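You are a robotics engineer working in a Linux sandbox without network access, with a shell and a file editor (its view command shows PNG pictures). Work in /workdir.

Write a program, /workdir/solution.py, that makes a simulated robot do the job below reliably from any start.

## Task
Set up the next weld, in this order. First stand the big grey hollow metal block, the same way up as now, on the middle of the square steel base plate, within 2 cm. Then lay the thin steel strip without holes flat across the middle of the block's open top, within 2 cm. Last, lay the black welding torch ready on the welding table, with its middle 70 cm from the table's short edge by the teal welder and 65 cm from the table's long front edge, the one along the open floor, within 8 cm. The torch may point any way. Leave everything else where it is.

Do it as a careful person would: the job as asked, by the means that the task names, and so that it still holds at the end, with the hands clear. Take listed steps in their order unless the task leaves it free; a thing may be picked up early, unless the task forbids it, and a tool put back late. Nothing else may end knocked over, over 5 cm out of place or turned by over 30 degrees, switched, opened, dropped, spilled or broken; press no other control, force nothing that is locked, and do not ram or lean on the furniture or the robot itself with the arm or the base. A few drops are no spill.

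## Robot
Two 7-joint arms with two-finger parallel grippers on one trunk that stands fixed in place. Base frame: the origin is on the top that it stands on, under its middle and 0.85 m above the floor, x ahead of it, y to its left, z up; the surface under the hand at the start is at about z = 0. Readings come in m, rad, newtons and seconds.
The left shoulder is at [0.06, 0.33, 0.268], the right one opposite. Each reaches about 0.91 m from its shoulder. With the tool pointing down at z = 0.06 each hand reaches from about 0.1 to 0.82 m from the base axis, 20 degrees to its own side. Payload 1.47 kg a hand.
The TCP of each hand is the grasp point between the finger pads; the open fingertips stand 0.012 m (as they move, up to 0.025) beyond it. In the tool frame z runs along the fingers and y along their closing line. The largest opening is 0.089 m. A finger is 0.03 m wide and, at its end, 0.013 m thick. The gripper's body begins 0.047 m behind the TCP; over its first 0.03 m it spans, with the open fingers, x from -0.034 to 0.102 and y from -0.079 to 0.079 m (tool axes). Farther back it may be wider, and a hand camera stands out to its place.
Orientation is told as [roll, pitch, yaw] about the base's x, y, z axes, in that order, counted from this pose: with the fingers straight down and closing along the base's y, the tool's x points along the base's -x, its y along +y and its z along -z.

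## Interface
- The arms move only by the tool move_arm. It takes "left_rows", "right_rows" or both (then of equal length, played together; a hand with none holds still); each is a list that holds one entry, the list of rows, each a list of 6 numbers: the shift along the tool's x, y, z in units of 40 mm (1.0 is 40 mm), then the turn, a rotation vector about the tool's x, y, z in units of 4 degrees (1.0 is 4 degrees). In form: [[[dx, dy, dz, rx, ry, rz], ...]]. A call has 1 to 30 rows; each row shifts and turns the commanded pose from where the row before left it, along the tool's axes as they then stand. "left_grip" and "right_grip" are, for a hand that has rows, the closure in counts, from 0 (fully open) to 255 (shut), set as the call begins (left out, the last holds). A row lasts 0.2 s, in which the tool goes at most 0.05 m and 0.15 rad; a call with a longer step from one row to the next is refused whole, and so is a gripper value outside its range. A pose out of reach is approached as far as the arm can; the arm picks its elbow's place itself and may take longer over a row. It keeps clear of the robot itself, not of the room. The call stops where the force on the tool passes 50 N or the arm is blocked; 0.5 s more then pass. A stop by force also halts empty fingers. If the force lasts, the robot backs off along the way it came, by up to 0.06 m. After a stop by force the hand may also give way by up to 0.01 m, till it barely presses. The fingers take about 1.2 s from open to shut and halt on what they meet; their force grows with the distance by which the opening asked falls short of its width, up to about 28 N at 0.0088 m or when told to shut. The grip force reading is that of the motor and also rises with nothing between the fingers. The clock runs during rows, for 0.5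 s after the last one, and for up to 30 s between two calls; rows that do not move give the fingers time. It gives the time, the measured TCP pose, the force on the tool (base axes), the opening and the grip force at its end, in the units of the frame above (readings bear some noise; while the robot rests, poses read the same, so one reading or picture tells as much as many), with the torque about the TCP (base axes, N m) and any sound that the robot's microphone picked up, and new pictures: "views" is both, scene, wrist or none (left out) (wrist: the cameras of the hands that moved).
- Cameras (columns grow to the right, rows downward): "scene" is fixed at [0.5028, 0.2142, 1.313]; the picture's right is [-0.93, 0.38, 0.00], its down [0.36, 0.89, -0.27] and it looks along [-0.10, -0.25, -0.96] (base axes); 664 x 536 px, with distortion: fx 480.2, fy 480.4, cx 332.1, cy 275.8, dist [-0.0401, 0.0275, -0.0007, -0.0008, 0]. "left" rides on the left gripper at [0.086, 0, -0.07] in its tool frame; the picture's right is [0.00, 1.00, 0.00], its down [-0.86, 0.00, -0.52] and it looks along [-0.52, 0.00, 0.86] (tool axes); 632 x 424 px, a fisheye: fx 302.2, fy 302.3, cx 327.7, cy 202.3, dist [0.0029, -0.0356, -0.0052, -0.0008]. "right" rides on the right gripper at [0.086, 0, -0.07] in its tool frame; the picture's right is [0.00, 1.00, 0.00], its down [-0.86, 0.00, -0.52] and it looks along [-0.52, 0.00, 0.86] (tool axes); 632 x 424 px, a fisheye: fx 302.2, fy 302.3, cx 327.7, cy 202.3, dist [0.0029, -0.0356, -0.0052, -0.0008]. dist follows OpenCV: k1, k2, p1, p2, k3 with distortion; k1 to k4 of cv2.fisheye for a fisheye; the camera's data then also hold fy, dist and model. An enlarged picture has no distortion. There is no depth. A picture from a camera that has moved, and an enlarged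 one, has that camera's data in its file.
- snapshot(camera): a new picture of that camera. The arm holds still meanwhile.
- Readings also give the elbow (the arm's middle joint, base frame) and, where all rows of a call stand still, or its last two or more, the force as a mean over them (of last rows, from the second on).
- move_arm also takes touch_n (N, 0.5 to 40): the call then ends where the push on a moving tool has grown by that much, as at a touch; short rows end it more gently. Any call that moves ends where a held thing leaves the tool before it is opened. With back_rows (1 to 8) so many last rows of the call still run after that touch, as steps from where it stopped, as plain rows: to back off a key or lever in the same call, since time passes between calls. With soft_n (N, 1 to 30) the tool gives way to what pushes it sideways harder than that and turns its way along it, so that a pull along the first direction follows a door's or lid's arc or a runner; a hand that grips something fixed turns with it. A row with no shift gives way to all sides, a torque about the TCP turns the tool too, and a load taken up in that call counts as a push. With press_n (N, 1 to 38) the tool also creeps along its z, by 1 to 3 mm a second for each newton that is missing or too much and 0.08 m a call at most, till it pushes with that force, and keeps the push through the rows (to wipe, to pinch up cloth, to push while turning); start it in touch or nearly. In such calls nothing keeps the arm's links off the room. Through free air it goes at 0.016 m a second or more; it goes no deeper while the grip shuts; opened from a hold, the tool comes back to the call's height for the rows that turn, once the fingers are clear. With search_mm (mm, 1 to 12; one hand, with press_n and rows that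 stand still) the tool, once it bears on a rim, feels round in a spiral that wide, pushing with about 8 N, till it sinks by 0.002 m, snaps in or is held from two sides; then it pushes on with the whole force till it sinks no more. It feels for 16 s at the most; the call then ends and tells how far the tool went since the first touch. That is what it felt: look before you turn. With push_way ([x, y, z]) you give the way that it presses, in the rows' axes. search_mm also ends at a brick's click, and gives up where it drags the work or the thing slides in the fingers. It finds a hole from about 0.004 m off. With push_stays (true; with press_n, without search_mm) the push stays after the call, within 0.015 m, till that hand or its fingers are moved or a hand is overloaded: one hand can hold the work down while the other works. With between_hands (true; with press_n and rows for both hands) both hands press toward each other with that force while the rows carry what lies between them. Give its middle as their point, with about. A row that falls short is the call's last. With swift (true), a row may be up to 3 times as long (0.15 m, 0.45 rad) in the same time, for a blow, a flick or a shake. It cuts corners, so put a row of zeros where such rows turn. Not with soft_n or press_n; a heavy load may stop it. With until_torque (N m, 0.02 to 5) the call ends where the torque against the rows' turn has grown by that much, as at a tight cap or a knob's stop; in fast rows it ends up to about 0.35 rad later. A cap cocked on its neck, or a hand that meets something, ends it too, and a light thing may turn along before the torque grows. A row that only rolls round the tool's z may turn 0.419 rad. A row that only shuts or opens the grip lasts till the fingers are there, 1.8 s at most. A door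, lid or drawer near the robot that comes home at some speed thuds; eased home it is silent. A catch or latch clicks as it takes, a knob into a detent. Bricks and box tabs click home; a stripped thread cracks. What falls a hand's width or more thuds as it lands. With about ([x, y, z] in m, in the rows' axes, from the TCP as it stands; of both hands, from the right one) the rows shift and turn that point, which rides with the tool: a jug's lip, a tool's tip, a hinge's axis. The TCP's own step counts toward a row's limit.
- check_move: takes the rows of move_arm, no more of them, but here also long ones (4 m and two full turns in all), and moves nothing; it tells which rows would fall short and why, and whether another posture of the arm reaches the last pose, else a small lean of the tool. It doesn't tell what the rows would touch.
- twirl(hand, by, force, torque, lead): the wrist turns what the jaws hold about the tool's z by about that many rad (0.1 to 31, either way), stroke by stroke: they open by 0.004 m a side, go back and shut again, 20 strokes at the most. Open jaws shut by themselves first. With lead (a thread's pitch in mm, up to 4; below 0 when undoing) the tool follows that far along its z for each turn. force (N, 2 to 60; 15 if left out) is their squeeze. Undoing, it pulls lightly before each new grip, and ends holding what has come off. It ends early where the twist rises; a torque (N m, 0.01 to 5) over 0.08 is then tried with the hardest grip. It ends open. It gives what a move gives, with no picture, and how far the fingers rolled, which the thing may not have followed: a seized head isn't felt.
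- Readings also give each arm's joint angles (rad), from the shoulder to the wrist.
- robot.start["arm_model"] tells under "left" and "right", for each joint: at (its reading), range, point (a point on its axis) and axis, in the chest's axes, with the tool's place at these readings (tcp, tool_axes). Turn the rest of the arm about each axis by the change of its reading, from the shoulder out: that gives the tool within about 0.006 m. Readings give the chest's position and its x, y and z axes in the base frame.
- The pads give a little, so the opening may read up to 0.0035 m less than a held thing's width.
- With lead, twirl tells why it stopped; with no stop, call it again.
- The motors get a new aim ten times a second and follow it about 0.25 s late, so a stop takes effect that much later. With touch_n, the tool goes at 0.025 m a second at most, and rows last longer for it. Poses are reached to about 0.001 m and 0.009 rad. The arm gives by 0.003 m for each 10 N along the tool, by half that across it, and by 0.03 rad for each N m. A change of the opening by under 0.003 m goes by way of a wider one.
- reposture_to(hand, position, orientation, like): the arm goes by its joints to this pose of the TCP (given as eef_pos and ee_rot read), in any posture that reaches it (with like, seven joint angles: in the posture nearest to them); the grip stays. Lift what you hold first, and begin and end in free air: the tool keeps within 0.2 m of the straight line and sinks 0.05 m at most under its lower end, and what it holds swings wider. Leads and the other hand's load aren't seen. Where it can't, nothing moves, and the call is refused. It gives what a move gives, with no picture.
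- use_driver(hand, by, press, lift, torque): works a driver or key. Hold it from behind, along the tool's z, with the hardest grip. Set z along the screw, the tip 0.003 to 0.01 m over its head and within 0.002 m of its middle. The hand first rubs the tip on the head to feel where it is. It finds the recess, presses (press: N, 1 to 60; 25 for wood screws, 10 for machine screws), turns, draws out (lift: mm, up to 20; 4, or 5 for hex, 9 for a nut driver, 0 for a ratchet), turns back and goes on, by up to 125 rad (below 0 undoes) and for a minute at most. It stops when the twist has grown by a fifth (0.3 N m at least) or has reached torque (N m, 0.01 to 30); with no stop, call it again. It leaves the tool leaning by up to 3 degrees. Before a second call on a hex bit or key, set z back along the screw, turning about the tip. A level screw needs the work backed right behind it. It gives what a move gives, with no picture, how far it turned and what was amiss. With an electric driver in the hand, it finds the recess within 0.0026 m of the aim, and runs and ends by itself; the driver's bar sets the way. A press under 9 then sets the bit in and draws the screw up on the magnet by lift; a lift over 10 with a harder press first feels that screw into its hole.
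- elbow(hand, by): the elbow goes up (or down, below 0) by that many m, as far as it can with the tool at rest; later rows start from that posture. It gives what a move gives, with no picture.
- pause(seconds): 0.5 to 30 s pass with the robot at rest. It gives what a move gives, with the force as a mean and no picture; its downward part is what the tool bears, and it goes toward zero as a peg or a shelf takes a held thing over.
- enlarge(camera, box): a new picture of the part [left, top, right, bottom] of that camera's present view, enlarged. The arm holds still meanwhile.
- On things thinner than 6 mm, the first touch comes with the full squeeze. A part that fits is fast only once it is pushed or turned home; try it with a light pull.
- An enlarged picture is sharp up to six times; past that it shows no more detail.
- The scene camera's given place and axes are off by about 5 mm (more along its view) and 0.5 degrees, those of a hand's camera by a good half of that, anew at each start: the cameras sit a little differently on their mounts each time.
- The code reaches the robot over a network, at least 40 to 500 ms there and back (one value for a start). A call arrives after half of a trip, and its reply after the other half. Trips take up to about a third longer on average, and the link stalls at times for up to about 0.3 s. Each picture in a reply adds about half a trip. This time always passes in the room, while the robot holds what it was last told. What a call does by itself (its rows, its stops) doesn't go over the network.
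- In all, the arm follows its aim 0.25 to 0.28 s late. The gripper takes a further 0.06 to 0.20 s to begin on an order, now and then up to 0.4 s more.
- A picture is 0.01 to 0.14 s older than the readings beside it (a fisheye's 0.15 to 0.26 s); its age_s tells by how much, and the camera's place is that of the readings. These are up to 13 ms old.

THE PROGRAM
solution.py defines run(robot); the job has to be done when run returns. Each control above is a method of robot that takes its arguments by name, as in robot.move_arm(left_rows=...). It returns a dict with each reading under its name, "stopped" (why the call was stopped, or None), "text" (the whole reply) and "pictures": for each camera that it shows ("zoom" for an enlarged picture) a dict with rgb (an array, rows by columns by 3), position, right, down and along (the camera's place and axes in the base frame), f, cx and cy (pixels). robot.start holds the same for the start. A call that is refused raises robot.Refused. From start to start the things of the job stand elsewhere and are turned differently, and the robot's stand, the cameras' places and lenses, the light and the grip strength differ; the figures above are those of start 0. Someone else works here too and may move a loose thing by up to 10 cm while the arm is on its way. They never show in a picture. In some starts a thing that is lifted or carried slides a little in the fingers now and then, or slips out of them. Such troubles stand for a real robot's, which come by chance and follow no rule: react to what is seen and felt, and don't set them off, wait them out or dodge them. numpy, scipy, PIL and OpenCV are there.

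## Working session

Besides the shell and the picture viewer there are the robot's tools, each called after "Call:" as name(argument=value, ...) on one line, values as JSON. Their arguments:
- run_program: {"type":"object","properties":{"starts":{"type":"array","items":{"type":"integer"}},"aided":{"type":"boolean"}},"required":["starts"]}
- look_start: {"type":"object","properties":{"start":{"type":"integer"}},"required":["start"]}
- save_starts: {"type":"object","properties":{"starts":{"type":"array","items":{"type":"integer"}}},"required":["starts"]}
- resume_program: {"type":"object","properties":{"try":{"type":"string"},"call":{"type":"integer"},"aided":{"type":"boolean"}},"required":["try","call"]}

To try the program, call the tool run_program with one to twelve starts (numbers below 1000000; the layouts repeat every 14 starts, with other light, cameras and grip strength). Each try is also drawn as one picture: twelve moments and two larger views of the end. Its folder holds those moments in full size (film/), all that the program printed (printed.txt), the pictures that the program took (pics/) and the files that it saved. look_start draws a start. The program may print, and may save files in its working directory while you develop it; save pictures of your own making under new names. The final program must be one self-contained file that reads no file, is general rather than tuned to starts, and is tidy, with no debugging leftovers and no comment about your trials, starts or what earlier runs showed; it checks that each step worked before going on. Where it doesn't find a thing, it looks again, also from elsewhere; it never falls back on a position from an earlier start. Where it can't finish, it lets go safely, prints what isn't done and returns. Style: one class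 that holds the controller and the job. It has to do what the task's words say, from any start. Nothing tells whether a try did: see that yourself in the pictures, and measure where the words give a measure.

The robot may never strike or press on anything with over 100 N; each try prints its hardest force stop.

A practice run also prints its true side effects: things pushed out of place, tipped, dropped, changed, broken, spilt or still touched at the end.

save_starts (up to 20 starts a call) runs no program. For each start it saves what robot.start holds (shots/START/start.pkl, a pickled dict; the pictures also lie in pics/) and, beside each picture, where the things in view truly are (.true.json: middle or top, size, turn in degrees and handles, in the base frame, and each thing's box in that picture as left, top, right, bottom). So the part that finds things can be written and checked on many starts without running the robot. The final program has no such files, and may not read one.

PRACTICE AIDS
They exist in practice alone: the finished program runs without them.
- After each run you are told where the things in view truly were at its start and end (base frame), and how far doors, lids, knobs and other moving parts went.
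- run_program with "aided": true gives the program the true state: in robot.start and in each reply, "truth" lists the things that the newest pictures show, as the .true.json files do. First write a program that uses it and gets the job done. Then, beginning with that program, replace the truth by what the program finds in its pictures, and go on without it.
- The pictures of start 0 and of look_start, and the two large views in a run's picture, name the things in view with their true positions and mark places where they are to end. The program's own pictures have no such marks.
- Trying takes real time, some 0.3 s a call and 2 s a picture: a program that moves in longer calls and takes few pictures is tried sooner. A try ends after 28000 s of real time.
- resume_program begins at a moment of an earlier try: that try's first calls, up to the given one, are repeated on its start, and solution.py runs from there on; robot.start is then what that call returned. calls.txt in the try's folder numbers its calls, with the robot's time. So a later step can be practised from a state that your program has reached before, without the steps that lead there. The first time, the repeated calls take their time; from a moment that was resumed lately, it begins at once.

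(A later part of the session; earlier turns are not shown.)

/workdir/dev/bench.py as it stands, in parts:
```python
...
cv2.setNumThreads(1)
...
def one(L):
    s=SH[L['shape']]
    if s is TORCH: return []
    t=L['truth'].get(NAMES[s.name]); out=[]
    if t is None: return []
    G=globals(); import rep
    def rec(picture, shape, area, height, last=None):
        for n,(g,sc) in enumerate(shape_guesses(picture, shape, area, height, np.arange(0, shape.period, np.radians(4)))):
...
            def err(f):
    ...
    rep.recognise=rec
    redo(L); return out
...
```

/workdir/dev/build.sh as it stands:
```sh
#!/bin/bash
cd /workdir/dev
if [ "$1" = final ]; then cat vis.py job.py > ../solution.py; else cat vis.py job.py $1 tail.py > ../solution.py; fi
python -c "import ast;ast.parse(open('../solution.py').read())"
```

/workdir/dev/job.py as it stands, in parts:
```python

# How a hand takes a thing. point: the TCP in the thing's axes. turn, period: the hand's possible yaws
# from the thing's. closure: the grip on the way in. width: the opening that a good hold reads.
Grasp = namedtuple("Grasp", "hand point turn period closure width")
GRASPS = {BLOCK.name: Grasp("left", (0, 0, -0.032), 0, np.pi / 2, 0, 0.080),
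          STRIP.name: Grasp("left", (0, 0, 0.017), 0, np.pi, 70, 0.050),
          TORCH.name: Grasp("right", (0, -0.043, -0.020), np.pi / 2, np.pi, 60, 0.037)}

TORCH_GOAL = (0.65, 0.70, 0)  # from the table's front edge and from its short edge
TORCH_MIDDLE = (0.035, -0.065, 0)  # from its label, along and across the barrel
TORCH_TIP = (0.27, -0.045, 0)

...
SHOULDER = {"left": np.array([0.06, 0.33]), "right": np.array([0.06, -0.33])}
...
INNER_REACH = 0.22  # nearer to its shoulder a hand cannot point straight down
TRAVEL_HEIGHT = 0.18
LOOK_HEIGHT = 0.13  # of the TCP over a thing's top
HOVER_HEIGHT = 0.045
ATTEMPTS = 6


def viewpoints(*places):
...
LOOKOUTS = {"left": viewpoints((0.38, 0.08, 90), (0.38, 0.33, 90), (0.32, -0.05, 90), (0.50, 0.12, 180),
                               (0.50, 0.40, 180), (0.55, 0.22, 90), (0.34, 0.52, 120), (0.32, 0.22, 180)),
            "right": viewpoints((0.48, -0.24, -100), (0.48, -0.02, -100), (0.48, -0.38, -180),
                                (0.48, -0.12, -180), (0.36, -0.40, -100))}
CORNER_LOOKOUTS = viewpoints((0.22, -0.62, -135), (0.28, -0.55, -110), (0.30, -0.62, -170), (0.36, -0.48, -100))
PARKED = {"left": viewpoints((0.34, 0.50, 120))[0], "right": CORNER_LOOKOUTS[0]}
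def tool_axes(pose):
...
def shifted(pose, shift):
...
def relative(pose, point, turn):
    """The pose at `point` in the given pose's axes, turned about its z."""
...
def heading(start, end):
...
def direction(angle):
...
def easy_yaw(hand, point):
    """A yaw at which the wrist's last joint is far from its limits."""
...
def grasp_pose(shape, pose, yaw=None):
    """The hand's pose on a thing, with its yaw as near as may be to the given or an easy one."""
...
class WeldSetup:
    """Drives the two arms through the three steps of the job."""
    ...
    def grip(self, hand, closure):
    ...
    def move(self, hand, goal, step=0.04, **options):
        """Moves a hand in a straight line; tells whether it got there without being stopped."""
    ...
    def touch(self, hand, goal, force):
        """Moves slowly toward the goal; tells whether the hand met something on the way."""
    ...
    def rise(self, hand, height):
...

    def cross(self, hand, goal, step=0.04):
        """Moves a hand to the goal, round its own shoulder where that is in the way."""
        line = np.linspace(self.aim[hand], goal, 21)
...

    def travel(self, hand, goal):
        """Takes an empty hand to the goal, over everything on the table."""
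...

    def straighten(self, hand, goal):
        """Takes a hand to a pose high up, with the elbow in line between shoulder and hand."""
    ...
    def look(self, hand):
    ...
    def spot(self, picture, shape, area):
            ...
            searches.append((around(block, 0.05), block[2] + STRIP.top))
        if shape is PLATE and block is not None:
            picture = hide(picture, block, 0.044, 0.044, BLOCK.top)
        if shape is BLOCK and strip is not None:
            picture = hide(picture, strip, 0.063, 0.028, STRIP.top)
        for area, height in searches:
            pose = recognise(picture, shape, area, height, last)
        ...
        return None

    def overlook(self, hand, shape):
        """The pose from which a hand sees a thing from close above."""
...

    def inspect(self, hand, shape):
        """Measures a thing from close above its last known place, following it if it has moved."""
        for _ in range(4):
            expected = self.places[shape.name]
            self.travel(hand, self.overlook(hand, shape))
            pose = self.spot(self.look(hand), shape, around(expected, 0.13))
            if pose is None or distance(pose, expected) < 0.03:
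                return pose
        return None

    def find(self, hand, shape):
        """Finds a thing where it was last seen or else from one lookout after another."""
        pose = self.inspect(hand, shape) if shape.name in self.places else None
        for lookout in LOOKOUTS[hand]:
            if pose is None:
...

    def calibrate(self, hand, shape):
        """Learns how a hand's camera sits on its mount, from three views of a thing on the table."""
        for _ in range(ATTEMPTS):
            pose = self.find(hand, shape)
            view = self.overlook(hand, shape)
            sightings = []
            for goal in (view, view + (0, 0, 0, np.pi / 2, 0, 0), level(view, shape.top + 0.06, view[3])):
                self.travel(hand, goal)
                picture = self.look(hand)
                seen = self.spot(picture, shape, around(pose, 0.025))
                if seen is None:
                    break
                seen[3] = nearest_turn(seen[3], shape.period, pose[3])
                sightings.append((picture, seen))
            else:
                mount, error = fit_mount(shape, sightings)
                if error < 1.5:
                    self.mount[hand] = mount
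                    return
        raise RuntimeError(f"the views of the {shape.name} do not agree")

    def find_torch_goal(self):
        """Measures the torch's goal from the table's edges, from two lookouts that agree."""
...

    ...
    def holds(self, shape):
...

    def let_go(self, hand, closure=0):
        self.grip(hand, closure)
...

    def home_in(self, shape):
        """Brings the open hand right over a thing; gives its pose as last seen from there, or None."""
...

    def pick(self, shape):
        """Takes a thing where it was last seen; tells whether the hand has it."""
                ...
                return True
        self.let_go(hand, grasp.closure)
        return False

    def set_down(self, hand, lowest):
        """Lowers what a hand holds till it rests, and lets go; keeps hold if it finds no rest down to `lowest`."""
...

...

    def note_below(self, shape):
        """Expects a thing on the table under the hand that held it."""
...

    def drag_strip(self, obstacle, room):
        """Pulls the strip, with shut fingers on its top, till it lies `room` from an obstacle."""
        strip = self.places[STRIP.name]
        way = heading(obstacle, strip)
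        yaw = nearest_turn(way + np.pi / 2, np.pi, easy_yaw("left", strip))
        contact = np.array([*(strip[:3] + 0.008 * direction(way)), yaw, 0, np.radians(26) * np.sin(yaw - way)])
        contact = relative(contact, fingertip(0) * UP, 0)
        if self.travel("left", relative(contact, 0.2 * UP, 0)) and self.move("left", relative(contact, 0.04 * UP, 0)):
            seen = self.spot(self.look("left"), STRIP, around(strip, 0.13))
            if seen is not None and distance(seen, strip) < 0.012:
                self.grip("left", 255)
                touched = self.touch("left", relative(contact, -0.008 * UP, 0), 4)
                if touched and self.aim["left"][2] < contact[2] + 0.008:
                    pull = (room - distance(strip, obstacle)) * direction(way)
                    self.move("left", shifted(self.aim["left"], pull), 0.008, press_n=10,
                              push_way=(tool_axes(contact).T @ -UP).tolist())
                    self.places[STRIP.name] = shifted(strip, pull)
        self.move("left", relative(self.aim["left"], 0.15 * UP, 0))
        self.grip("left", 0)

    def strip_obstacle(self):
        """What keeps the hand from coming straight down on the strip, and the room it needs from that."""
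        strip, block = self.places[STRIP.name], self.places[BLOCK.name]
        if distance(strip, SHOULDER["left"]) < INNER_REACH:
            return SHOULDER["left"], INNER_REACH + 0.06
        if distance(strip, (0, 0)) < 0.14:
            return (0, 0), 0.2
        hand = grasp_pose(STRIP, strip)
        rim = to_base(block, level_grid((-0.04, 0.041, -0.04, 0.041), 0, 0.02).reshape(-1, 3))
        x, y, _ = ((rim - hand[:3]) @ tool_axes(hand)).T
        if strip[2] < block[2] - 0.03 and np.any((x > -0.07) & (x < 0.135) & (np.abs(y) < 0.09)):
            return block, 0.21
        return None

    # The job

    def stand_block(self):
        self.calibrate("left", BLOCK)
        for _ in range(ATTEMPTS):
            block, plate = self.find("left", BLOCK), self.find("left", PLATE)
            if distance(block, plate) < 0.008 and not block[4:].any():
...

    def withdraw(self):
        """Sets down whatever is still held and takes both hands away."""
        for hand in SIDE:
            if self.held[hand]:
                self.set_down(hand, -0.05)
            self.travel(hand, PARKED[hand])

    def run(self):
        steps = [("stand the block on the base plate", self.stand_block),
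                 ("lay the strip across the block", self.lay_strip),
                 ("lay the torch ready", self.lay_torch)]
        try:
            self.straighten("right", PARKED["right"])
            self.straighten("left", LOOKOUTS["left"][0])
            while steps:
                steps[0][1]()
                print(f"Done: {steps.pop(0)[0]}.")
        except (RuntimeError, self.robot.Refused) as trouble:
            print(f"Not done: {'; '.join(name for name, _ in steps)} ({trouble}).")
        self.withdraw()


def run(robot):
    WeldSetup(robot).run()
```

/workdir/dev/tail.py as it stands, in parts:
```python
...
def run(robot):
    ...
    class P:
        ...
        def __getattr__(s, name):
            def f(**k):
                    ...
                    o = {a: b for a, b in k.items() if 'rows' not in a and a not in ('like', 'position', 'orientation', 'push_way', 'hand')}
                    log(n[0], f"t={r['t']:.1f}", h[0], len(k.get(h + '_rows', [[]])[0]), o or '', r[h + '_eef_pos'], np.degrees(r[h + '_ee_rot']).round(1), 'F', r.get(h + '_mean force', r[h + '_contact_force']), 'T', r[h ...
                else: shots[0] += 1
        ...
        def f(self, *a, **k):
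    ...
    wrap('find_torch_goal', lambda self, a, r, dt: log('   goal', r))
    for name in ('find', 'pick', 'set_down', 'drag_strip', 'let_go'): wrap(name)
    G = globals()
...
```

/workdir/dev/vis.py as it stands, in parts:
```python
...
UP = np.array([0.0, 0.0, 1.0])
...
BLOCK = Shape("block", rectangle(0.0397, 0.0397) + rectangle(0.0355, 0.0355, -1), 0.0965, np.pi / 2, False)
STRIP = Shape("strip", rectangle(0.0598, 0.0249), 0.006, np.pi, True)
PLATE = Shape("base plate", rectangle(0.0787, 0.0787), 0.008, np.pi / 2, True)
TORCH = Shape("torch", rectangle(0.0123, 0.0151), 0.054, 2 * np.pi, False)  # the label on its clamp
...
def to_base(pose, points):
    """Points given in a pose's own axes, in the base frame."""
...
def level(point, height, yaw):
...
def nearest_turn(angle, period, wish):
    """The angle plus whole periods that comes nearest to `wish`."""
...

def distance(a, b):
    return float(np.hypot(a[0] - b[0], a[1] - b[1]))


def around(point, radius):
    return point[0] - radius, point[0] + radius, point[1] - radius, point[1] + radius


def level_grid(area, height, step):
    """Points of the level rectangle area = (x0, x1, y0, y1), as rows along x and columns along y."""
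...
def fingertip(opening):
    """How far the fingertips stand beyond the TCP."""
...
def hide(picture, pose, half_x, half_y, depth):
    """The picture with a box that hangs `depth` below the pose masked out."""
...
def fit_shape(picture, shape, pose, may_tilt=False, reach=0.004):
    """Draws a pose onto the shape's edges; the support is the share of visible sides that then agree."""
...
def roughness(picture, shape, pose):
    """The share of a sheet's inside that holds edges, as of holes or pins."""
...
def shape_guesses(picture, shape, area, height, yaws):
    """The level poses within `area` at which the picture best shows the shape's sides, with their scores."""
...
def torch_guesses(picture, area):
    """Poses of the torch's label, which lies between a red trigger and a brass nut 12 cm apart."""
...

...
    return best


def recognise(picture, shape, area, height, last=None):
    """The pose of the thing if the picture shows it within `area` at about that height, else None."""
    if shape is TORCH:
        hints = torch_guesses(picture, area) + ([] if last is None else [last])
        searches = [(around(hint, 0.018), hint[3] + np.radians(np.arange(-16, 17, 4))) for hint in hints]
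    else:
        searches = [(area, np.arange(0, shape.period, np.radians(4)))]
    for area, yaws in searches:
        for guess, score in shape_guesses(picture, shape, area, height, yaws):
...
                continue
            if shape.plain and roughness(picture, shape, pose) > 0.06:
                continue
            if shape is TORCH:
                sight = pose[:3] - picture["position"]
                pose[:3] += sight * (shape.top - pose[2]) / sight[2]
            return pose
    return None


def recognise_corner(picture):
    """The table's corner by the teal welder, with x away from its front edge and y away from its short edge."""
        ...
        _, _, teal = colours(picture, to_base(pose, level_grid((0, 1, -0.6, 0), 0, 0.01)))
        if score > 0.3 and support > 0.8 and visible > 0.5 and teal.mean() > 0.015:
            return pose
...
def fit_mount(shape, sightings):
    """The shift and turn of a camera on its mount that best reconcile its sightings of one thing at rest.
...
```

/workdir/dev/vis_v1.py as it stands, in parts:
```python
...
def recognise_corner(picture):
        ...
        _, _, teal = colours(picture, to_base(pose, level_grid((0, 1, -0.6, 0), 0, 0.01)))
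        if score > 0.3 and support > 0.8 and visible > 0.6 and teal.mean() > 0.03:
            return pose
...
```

```bash
cd /workdir/dev; cp vis.py vis_v1.py; cp job.py job_v1.py; python - <<'EOF'
v=open('vis.py').read()
old=v[v.index("def recognise(picture"):v.index("def recognise_corner")]
new='''def settle(picture, shape, guess, last):
    """The best fit near a level guess. Things that may lie aslant are also tried tilted, and as last seen."""
    if shape not in (BLOCK, STRIP):
        return fit_shape(picture, shape, guess)
    starts = [guess + (0, 0, 0, 0, *tilt) for tilt in ((0.15, 0), (-0.15, 0), (0, 0.15), (0, -0.15))]
    if last is not None and distance(last, guess) < 0.02:
        starts.insert(0, last)
    best = fit_shape(picture, shape, guess, may_tilt=True)
    for start in starts:
        if 0.55 < best.support < 0.95:
            best = max(best, fit_shape(picture, shape, start, may_tilt=True), key=lambda fit: fit.support)
    if np.hypot(*best.pose[4:]) < np.radians(4):
        return best._replace(pose=fit_shape(picture, shape, level(best.pose, *best.pose[2:4])).pose)
    return best


def recognise(picture, shape, area, height, last=None):
    """The pose of the thing if the picture shows it within `area` at about that height, else None."""
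    if shape is TORCH:
        hints = torch_guesses(picture, area) + ([] if last is None else [last])
        searches = [(around(hint, 0.018), hint[3] + np.radians(np.arange(-16, 17, 4))) for hint in hints]
    else:
        searches = [(area, np.arange(0, shape.period, np.radians(4)))]
    for area, yaws in searches:
        for guess, score in shape_guesses(picture, shape, area, height, yaws):
            pose, support, visible = settle(picture, shape, guess, last)
            if visible < 0.5 or support < 0.82 or support + score / visible < 1.15:
                continue
            if shape.plain and roughness(picture, shape, pose) > 0.06:
                continue
            if shape is TORCH:
                sight = pose[:3] - picture["position"]
                pose[:3] += sight * (shape.top - pose[2]) / sight[2]
            return pose
    return None


'''
v=v.replace(old,new)
v=v.replace("visible > 0.6 and teal.mean() > 0.03","visible > 0.5 and teal.mean() > 0.015")
d='''def distance(a, b):
    return float(np.hypot(a[0] - b[0], a[1] - b[1]))


'''
v=v.replace("def around(point",d+"def around(point")
open('vis.py','w').write(v)
j=open('job.py').read().replace(d,'')
open('job.py','w').write(j)
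b=open('bench.py').read()
b=b.replace("f=fit_shape(picture,shape,g,shape is not PLATE); f2=fit_shape(picture,shape,f.pose,shape is not PLATE)","f=f2=settle(picture,shape,g,last if USE_LAST else None)").replace("def one(L)","USE_LAST=False\ndef one(L)")
open('bench.py','w').write(b)
EOF
cd /workdir; python dev/bench.py runs/012_start2[0-4] runs/012_start1[57]; python dev/bench2.py | sed 's/| sup [^|]*|/|/' | grep -v "^  [TF].*h0.008"
```

```text
block 87 153 max true rough 0
  T start23/pics/062_left.png       #17 n0 h0.097 sc 0.38 | sup 0.75 vis 1.00 e4 rough 0.000 tilt 9
  T start23/pics/080_left.png       #23 n0 h0.102 sc 0.44 | sup 0.72 vis 1.00 e5 rough 0.000 tilt 9
  T start23/pics/062_left.png       #17 n0 h0.101 sc 0.45 | sup 0.73 vis 1.00 e2 rough 0.000 tilt 9
  T start23/pics/055_left.png       #15 n0 h0.097 sc 0.23 | sup 1.00 vis 1.00 e2 rough 0.000 tilt 9
  T start23/pics/065_left.png       #18 n0 h0.097 sc 0.23 | sup 1.00 vis 1.00 e0 rough 0.000 tilt 9
  T start23/pics/080_left.png       #23 n0 h0.097 sc 0.36 | sup 0.97 vis 1.00 e1 rough 0.000 tilt 9
  T start20/pics/056_left.png       #15 n0 h0.097 sc 0.36 | sup 0.99 vis 1.00 e0 rough 0.000 tilt 0
  F start23/pics/005_left.png       #1 n2 h0.097 sc 0.35 | sup 0.74 vis 1.00 e73 rough 0.000 tilt 0
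  F start22/pics/006_left.png       #1 n1 h0.097 sc 0.36 | sup 0.72 vis 1.00 e22 rough 0.000 tilt 0
  F start24/pics/010_left.png       #3 n2 h0.101 sc 0.24 | sup 0.75 vis 1.00 e20 rough 0.000 tilt 0
  F start24/pics/010_left.png       #3 n2 h0.097 sc 0.24 | sup 0.75 vis 1.00 e20 rough 0.000 tilt 0
  F start21/pics/005_left.png       #1 n1 h0.097 sc 0.34 | sup 0.69 vis 1.00 e19 rough 0.000 tilt 0
  F start20/pics/005_left.png       #1 n1 h0.097 sc 0.36 | sup 0.68 vis 1.00 e84 rough 0.000 tilt 0
  F start17/pics/005_left.png       #1 n1 h0.097 sc 0.35 | sup 0.68 vis 1.00 e15 rough 0.000 tilt 0
strip 73 85 max true rough 0.02046783625730994
  T start24/pics/097_left.png       #20 n0 h0.11 sc 0.32 | sup 0.80 vis 1.00 e1 rough 0.000 tilt 0
  T start24/pics/097_left.png       #20 n0 h0.111 sc 0.32 | sup 0.82 vis 1.00 e1 rough 0.000 tilt 0
  T start17/pics/078_left.png       #20 n0 h0.11 sc 0.28 | sup 0.90 vis 1.00 e1 rough 0.001 tilt 0
  T start20/pics/080_left.png       #20 n0 h0.111 sc 0.32 | sup 0.90 vis 1.00 e1 rough 0.000 tilt 0
  T start20/pics/080_left.png       #20 n0 h0.111 sc 0.32 | sup 0.90 vis 1.00 e1 rough 0.000 tilt 0
  T start15/pics/074_left.png       #18 n0 h0.11 sc 0.31 | sup 0.93 vis 1.00 e2 rough 0.000 tilt 0
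  T start15/pics/074_left.png       #18 n0 h0.11 sc 0.31 | sup 0.93 vis 1.00 e2 rough 0.000 tilt 0
  F start15/pics/046_left.png       #12 n0 h0.006 sc 0.70 | sup 1.00 vis 1.00 e16 rough 0.000 tilt 0
  F start23/pics/119_left.png       #31 n1 h0.111 sc 0.08 | sup 1.00 vis 0.65 e116 rough 0.004 tilt 171
  F start23/pics/133_left.png       #34 n0 h0.006 sc 0.44 | sup 0.88 vis 1.00 e17 rough 0.000 tilt 170
  F start15/pics/046_left.png       #12 n2 h0.006 sc 0.23 | sup 0.93 vis 1.00 e195 rough 0.000 tilt 0
  F start23/pics/186_left.png       #46 n0 h0.111 sc 0.10 | sup 0.97 vis 1.00 e152 rough 0.003 tilt 170
  F start23/pics/119_left.png       #31 n0 h0.111 sc 0.12 | sup 0.93 vis 1.00 e228 rough 0.039 tilt 171
  F start23/pics/172_left.png       #43 n0 h0.111 sc 0.11 | sup 0.93 vis 1.00 e164 rough 0.006 tilt 170
base plate 24 5 max true rough 0.0029791459781529296
```

```bash
cd /workdir/dev; python - <<'EOF'
v=open('vis.py').read()
v=v.replace('''            pose, support, visible = settle(picture, shape, guess, last)
            if visible < 0.5 or support < 0.82 or support + score / visible < 1.15:
                continue
            if shape.plain and roughness(picture, shape, pose) > 0.06:
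                continue
''','''            pose, support, visible = settle(picture, shape, guess, last)
            if visible < 0.5 or support < 0.82 or score < visible * max(0.2, 1.15 - support):
                continue
            if np.linalg.norm(pose[:3] - guess[:3]) > 0.03 or shape.plain and roughness(picture, shape, pose) > 0.06:
                continue
''')
open('vis.py','w').write(v)

j=open('job.py').read()
def sub(a,b,new):
    global j
    i=j.index(a); k=j.index(b,i); j=j[:i]+new+j[k:]
sub("# How a hand takes","TORCH_GOAL =",'''# How a hand takes a thing. point: the TCP in the thing's axes. turn, period: the hand's possible yaws
# from the thing's. closure: the grip on the way in. width: the opening that a good hold reads.
# landing: the change of force that tells that it rests. alarm: the change that tells, on the way, that it
# has slid down onto the table or met something; none for the strip, which leaves the fingers if it slides.
Grasp = namedtuple("Grasp", "hand point turn period closure width landing alarm")
GRASPS = {BLOCK.name: Grasp("left", (0, 0, -0.032), 0, np.pi / 2, 0, 0.080, 7, 3),
          STRIP.name: Grasp("left", (0, 0, 0.017), 0, np.pi, 65, 0.050, 3, None),
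          TORCH.name: Grasp("right", (0, -0.043, -0.020), np.pi / 2, np.pi, 60, 0.037, 12, 8)}

''')
j=j.replace("ATTEMPTS = 6","ATTEMPTS = 12")
j=j.replace("CORNER_LOOKOUTS = viewpoints((0.22, -0.62, -135), (0.28, -0.55, -110), (0.30, -0.62, -170), (0.36, -0.48, -100))",
"""CORNER_LOOKOUTS = viewpoints((0.24, -0.62, -155), (0.26, -0.60, -120), (0.30, -0.62, -170),
                             (0.22, -0.62, -135), (0.28, -0.55, -110), (0.36, -0.48, -100))""")
sub("    def cross(","    def travel(",'''    def cross(self, hand, goal, step=0.04, **options):
        """Moves a hand to the goal, round its own shoulder where that is in the way."""
        line = np.linspace(self.aim[hand], goal, 21)
        radii = [distance(pose, SHOULDER[hand]) for pose in line]
        nearest = int(np.argmin(radii))
        if 0 < nearest < 20 and radii[nearest] < INNER_REACH:
            detour = shifted(line[nearest], (INNER_REACH + 0.04 - radii[nearest])
                             * direction(heading(SHOULDER[hand], line[nearest])))
            if not self.move(hand, detour, step, **options):
                return False
        return self.move(hand, goal, step, **options)

''')
sub("        if shape is PLATE and block is not None:","        for area, height in searches:",'''        if shape is PLATE and block is not None:
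            picture = hide(picture, block, 0.044, 0.044, BLOCK.top)
        if shape in (BLOCK, PLATE) and strip is not None and strip[2] > shape.top:
            picture = hide(picture, strip, 0.063, 0.028, STRIP.top)
''')
sub("    def inspect(","    def find(",'''    def inspect(self, hand, shape):
        """Measures a thing from close above its last known place, following it if it has moved."""
        turn = 0.0
        for _ in range(5):
            expected, view = self.places[shape.name], self.overlook(hand, shape)
            self.travel(hand, view + (0, 0, 0, np.copysign(turn, easy_yaw(hand, view) - view[3]), 0, 0))
            pose = self.spot(self.look(hand), shape, around(expected, 0.13))
            if pose is None and not turn:
                turn = np.pi / 2
            elif pose is None or distance(pose, expected) < 0.03:
                return pose
        return None

''')
sub("    def calibrate(","    def find_torch_goal",'''    def calibrate(self, hand, shape):
        """Learns how a hand's camera sits on its mount, from three views of a thing on the table."""
        for _ in range(4):
            pose = self.find(hand, shape)
            view = self.overlook(hand, shape)
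            sightings = []
            for goal in (view, view + (0, 0, 0, np.pi / 2, 0, 0), level(view, shape.top + 0.06, view[3])):
                self.travel(hand, goal)
                picture = self.look(hand)
                seen = self.spot(picture, shape, around(pose, 0.025))
                if seen is None:
                    break
                seen[3] = nearest_turn(seen[3], shape.period, pose[3])
                sightings.append((picture, seen))
            else:
                mount, error = fit_mount(shape, sightings)
                if error < 1.5:
                    self.mount[hand] = mount
                    return

''')
sub("    def let_go(","    def home_in(",'''    def let_go(self, shape):
        grasp = GRASPS[shape.name]
        self.grip(grasp.hand, grasp.closure)
        self.held[grasp.hand] = None
        self.rise(grasp.hand, max(TRAVEL_HEIGHT, self.aim[grasp.hand][2] + 0.05))

''')
j=j.replace("        self.let_go(hand, grasp.closure)\n        return False","        self.let_go(shape)\n        return False")
sub("    def set_down(","    def note_below(",'''    def carry(self, shape, goal):
        """Takes a held thing to the goal; stops, and tells so, if it slips or meets something."""
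        hand, alarm = GRASPS[shape.name].hand, GRASPS[shape.name].alarm
        if not self.holds(shape):
            return False
        if alarm is None:
            return self.cross(hand, goal)
        return self.state[f"{hand}_contact_force"][2] < -alarm and self.cross(hand, goal, 0.02, touch_n=alarm)

    def lower(self, shape, lowest):
        """Lowers a held thing, with the TCP down to `lowest` at most; tells whether it came to rest in the hand."""
        grasp = GRASPS[shape.name]
        goal = shifted(self.aim[grasp.hand], UP * (lowest - self.aim[grasp.hand][2]))
        return self.holds(shape) and self.touch(grasp.hand, goal, grasp.landing) and self.holds(shape)

    def transfer(self, shape, target, by_way_of=None):
        """Picks a thing up and sets it down at the target pose; tells whether it arrived there in the hand."""
        if not self.pick(shape):
            return False
        hand = GRASPS[shape.name].hand
        source, turn = self.aim[hand], target[3] - self.places[shape.name][3]
        goal = grasp_pose(shape, target, nearest_turn(source[3] + turn, shape.period, easy_yaw(hand, target)))
        height = max(goal[2], source[2]) + CLEARANCE
        way = [level(point, height, goal[3]) for point in (by_way_of, goal) if point is not None]
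        placed = (self.move(hand, level(source, height, source[3]), 0.02)
                  and all(self.carry(shape, pose) for pose in way) and self.lower(shape, goal[2] - 0.012))
        if placed:
            self.places[shape.name] = target.copy()
        else:
            if shape is STRIP and self.holds(shape):
                self.rise(hand, height)
                self.carry(shape, level(source, height, source[3]))
            self.note_below(shape)
            self.lower(shape, 0.0)
        self.let_go(shape)
        return placed

''')
j=j.replace("HOVER_HEIGHT = 0.045\n","HOVER_HEIGHT = 0.045\nCLEARANCE = 0.022  # under what is carried\n")
sub("    def drag_strip(","    def withdraw(",'''    def drag_strip(self, obstacle, room):
        """Pulls the strip, with shut fingers on its top, till it lies `room` from an obstacle."""
        strip = self.places[STRIP.name]
        way = heading(obstacle, strip)
        yaw = nearest_turn(way + np.pi / 2, np.pi, easy_yaw("left", strip))
        spot = strip[:3] + np.clip(0.075 - distance(strip, obstacle), -0.004, 0.008) * direction(way) + 0.006 * UP
        contact = relative(np.array([*spot, yaw, 0, np.radians(28) * np.sin(yaw - way)]), fingertip(0) * UP, 0)
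        if self.travel("left", relative(contact, 0.2 * UP, 0)) and self.move("left", relative(contact, 0.06 * UP, 0)):
            seen = self.spot(self.look("left"), STRIP, around(strip, 0.13))
            if seen is not None and distance(seen, strip) < 0.008:
                self.grip("left", 255)
                touched = self.touch("left", relative(contact, -0.012 * UP, 0), 3)
                if touched and self.aim["left"][2] < contact[2] + 0.008:
                    pull = (room - distance(strip, obstacle)) * direction(way)
                    self.move("left", shifted(self.aim["left"], pull), 0.008, press_n=10,
                              push_way=(tool_axes(contact).T @ -UP).tolist())
                    self.places[STRIP.name] = level(strip[:3] + pull, STRIP.top, strip[3])
        self.move("left", relative(self.aim["left"], 0.06 * UP, 0))
        self.straighten("left", LOOKOUTS["left"][0])
        self.grip("left", 0)

    def strip_obstacle(self):
        """What keeps the hand from coming straight down on the strip, and the room it needs from that."""
        strip, block = self.places[STRIP.name], self.places[BLOCK.name]
        if distance(strip, SHOULDER["left"]) < INNER_REACH:
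            return SHOULDER["left"], INNER_REACH + 0.06
        if distance(strip, (0, 0)) < 0.14:
            return (0, 0), 0.2
        hand = grasp_pose(STRIP, strip)
        # The gripper's body has to clear the block, and its fingers the plate.
        for shape, (back, ahead, aside) in ((BLOCK, (0.07, 0.135, 0.09)), (PLATE, (0.065, 0.065, 0.05))):
            half = shape.sides[0][0]
            points = to_base(self.places[shape.name], level_grid(around((0, 0), half), 0, half / 8.01).reshape(-1, 3))
            x, y, _ = ((points - hand[:3]) @ tool_axes(level(hand, 0, hand[3]))).T
            if strip[2] < block[2] - 0.03 and np.any((-back < x) & (x < ahead) & (np.abs(y) < aside)):
                return block, max(0.19, distance(strip, block) + 0.05)
        return None

    # The job

    def stand_block(self):
        placed = False
        for _ in range(ATTEMPTS):
            block, plate = self.find("left", BLOCK), self.find("left", PLATE)
            if placed and distance(block, plate) < 0.008 and not block[4:].any():
                return
            placed = self.transfer(BLOCK, level(plate, PLATE.top + BLOCK.top, plate[3]))
        raise RuntimeError("the block does not get onto the middle of the plate")

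    def lay_strip(self):
        placed = False
        for _ in range(ATTEMPTS):
            strip = self.find("left", STRIP)
            if distance(strip, self.places[BLOCK.name]) < 0.2:
                self.inspect("left", BLOCK)
            block, obstacle = self.places[BLOCK.name], self.strip_obstacle()
            on_top = strip[2] > block[2] - 0.03
            # Brought in sideways, the strip cannot tip into the hollow if it slips.
            side = nearest_turn(block[3], BLOCK.period, -np.pi / 2)
            beside, yaw = block[:3] + 0.2 * direction(side), side + np.pi / 2
            if obstacle:
                self.drag_strip(*obstacle)
            elif distance(block, self.places[PLATE.name]) > 0.014:
                if on_top:
                    self.transfer(STRIP, level(beside, STRIP.top, yaw))
                else:
                    self.stand_block()
                placed = False
            elif placed and on_top and distance(strip, block) < 0.01 and np.hypot(*strip[4:]) < 0.14:
                return
            else:
                placed = self.transfer(STRIP, level(block, block[2] + STRIP.top, yaw), None if on_top else beside)
        raise RuntimeError("the strip does not get onto the middle of the block")

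    def lay_torch(self):
        self.travel("left", PARKED["left"])
        goal = self.find_torch_goal()
        self.calibrate("right", TORCH)
        placed = False
        for _ in range(ATTEMPTS):
            torch = self.find("right", TORCH)
            if placed and distance(to_base(torch, TORCH_MIDDLE), goal) < 0.025:
                return
            targets = [relative(level(goal, TORCH.top, torch[3] + turn), np.negative(TORCH_MIDDLE), 0)
                       for turn in np.radians([0, 15, -15, 30, -30, 45])]
            rooms = [min(0.12, distance(to_base(target, TORCH_TIP), self.places[BLOCK.name])) for target in targets]
            placed = self.transfer(TORCH, targets[int(np.argmax(rooms))])
        raise RuntimeError("the torch does not get to its place")

''')
sub("    def withdraw(","def run(robot)",'''    def withdraw(self):
        """Sets down whatever is still held and takes both hands away."""
        for hand, shape in self.held.items():
            if shape:
                self.lower(shape, 0.0)
                self.let_go(shape)
            self.travel(hand, PARKED[hand])

    def run(self):
        steps = [("stand the block on the base plate", self.stand_block),
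                 ("lay the strip across the block", self.lay_strip),
                 ("lay the torch ready", self.lay_torch)]
        try:
            self.straighten("right", PARKED["right"])
            self.straighten("left", LOOKOUTS["left"][0])
            self.calibrate("left", BLOCK)
            while steps:
                steps[0][1]()
                print(f"Done: {steps.pop(0)[0]}.")
        except Exception as trouble:
            print(f"Not done: {'; '.join(name for name, _ in steps)} ({trouble}).")
        self.withdraw()


''')
open('job.py','w').write(j)
t=open('tail.py').read().replace("('find', 'pick', 'set_down', 'drag_strip', 'let_go')","('find', 'pick', 'lower', 'drag_strip')")
t=t.replace("r['stopped'] or ''","(r['stopped'] or '').split(';')[0].replace('stopped in ','').replace(' (left hand)','').replace(' (right hand)','').replace('the force on the tool changed by as much as was asked','TOUCH')")
open('tail.py','w').write(t)
EOF
./build.sh; python -m pyflakes ../solution.py 2>&1 | head
```

```text
python3.13: No module named pyflakes
```

```bash
cd /workdir/dev; cat > extra_drop.py <<'EOF'


# ---- forced mishaps (development)
import os as _os
_rng = np.random.default_rng(int.from_bytes(_os.urandom(4), 'little'))
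_todo = {'block': 1, 'strip': 1}
_carry = WeldSetup.carry
def _mishap(self, shape, goal):
    if shape is BLOCK and _todo['block']:
        _todo['block'] -= 1
        d = _rng.uniform(0.03, 0.13); a = self.aim['left']; print('FORCED block at', round(d, 3))
        p = shifted(goal, d * direction(heading(goal, a)))
        if _rng.random() < 0.4:
            return _carry(self, shape, shifted(goal, -0.05 * UP))
        if _carry(self, shape, p): self.grip('left', 0)
        return False
    if shape is STRIP and _todo['strip'] and distance(goal, self.places['block']) < 0.01:
        _todo['strip'] -= 1
        d = _rng.uniform(0.025, 0.115); print('FORCED strip at', round(d, 3))
        if _carry(self, shape, shifted(goal, d * direction(heading(goal, self.aim['left'])))):
            self.move('left', goal, left_grip=0)
        return False
    return _carry(self, shape, goal)
WeldSetup.carry = _mishap
EOF
./build.sh extra_drop.py
```

```text
(no output)
```

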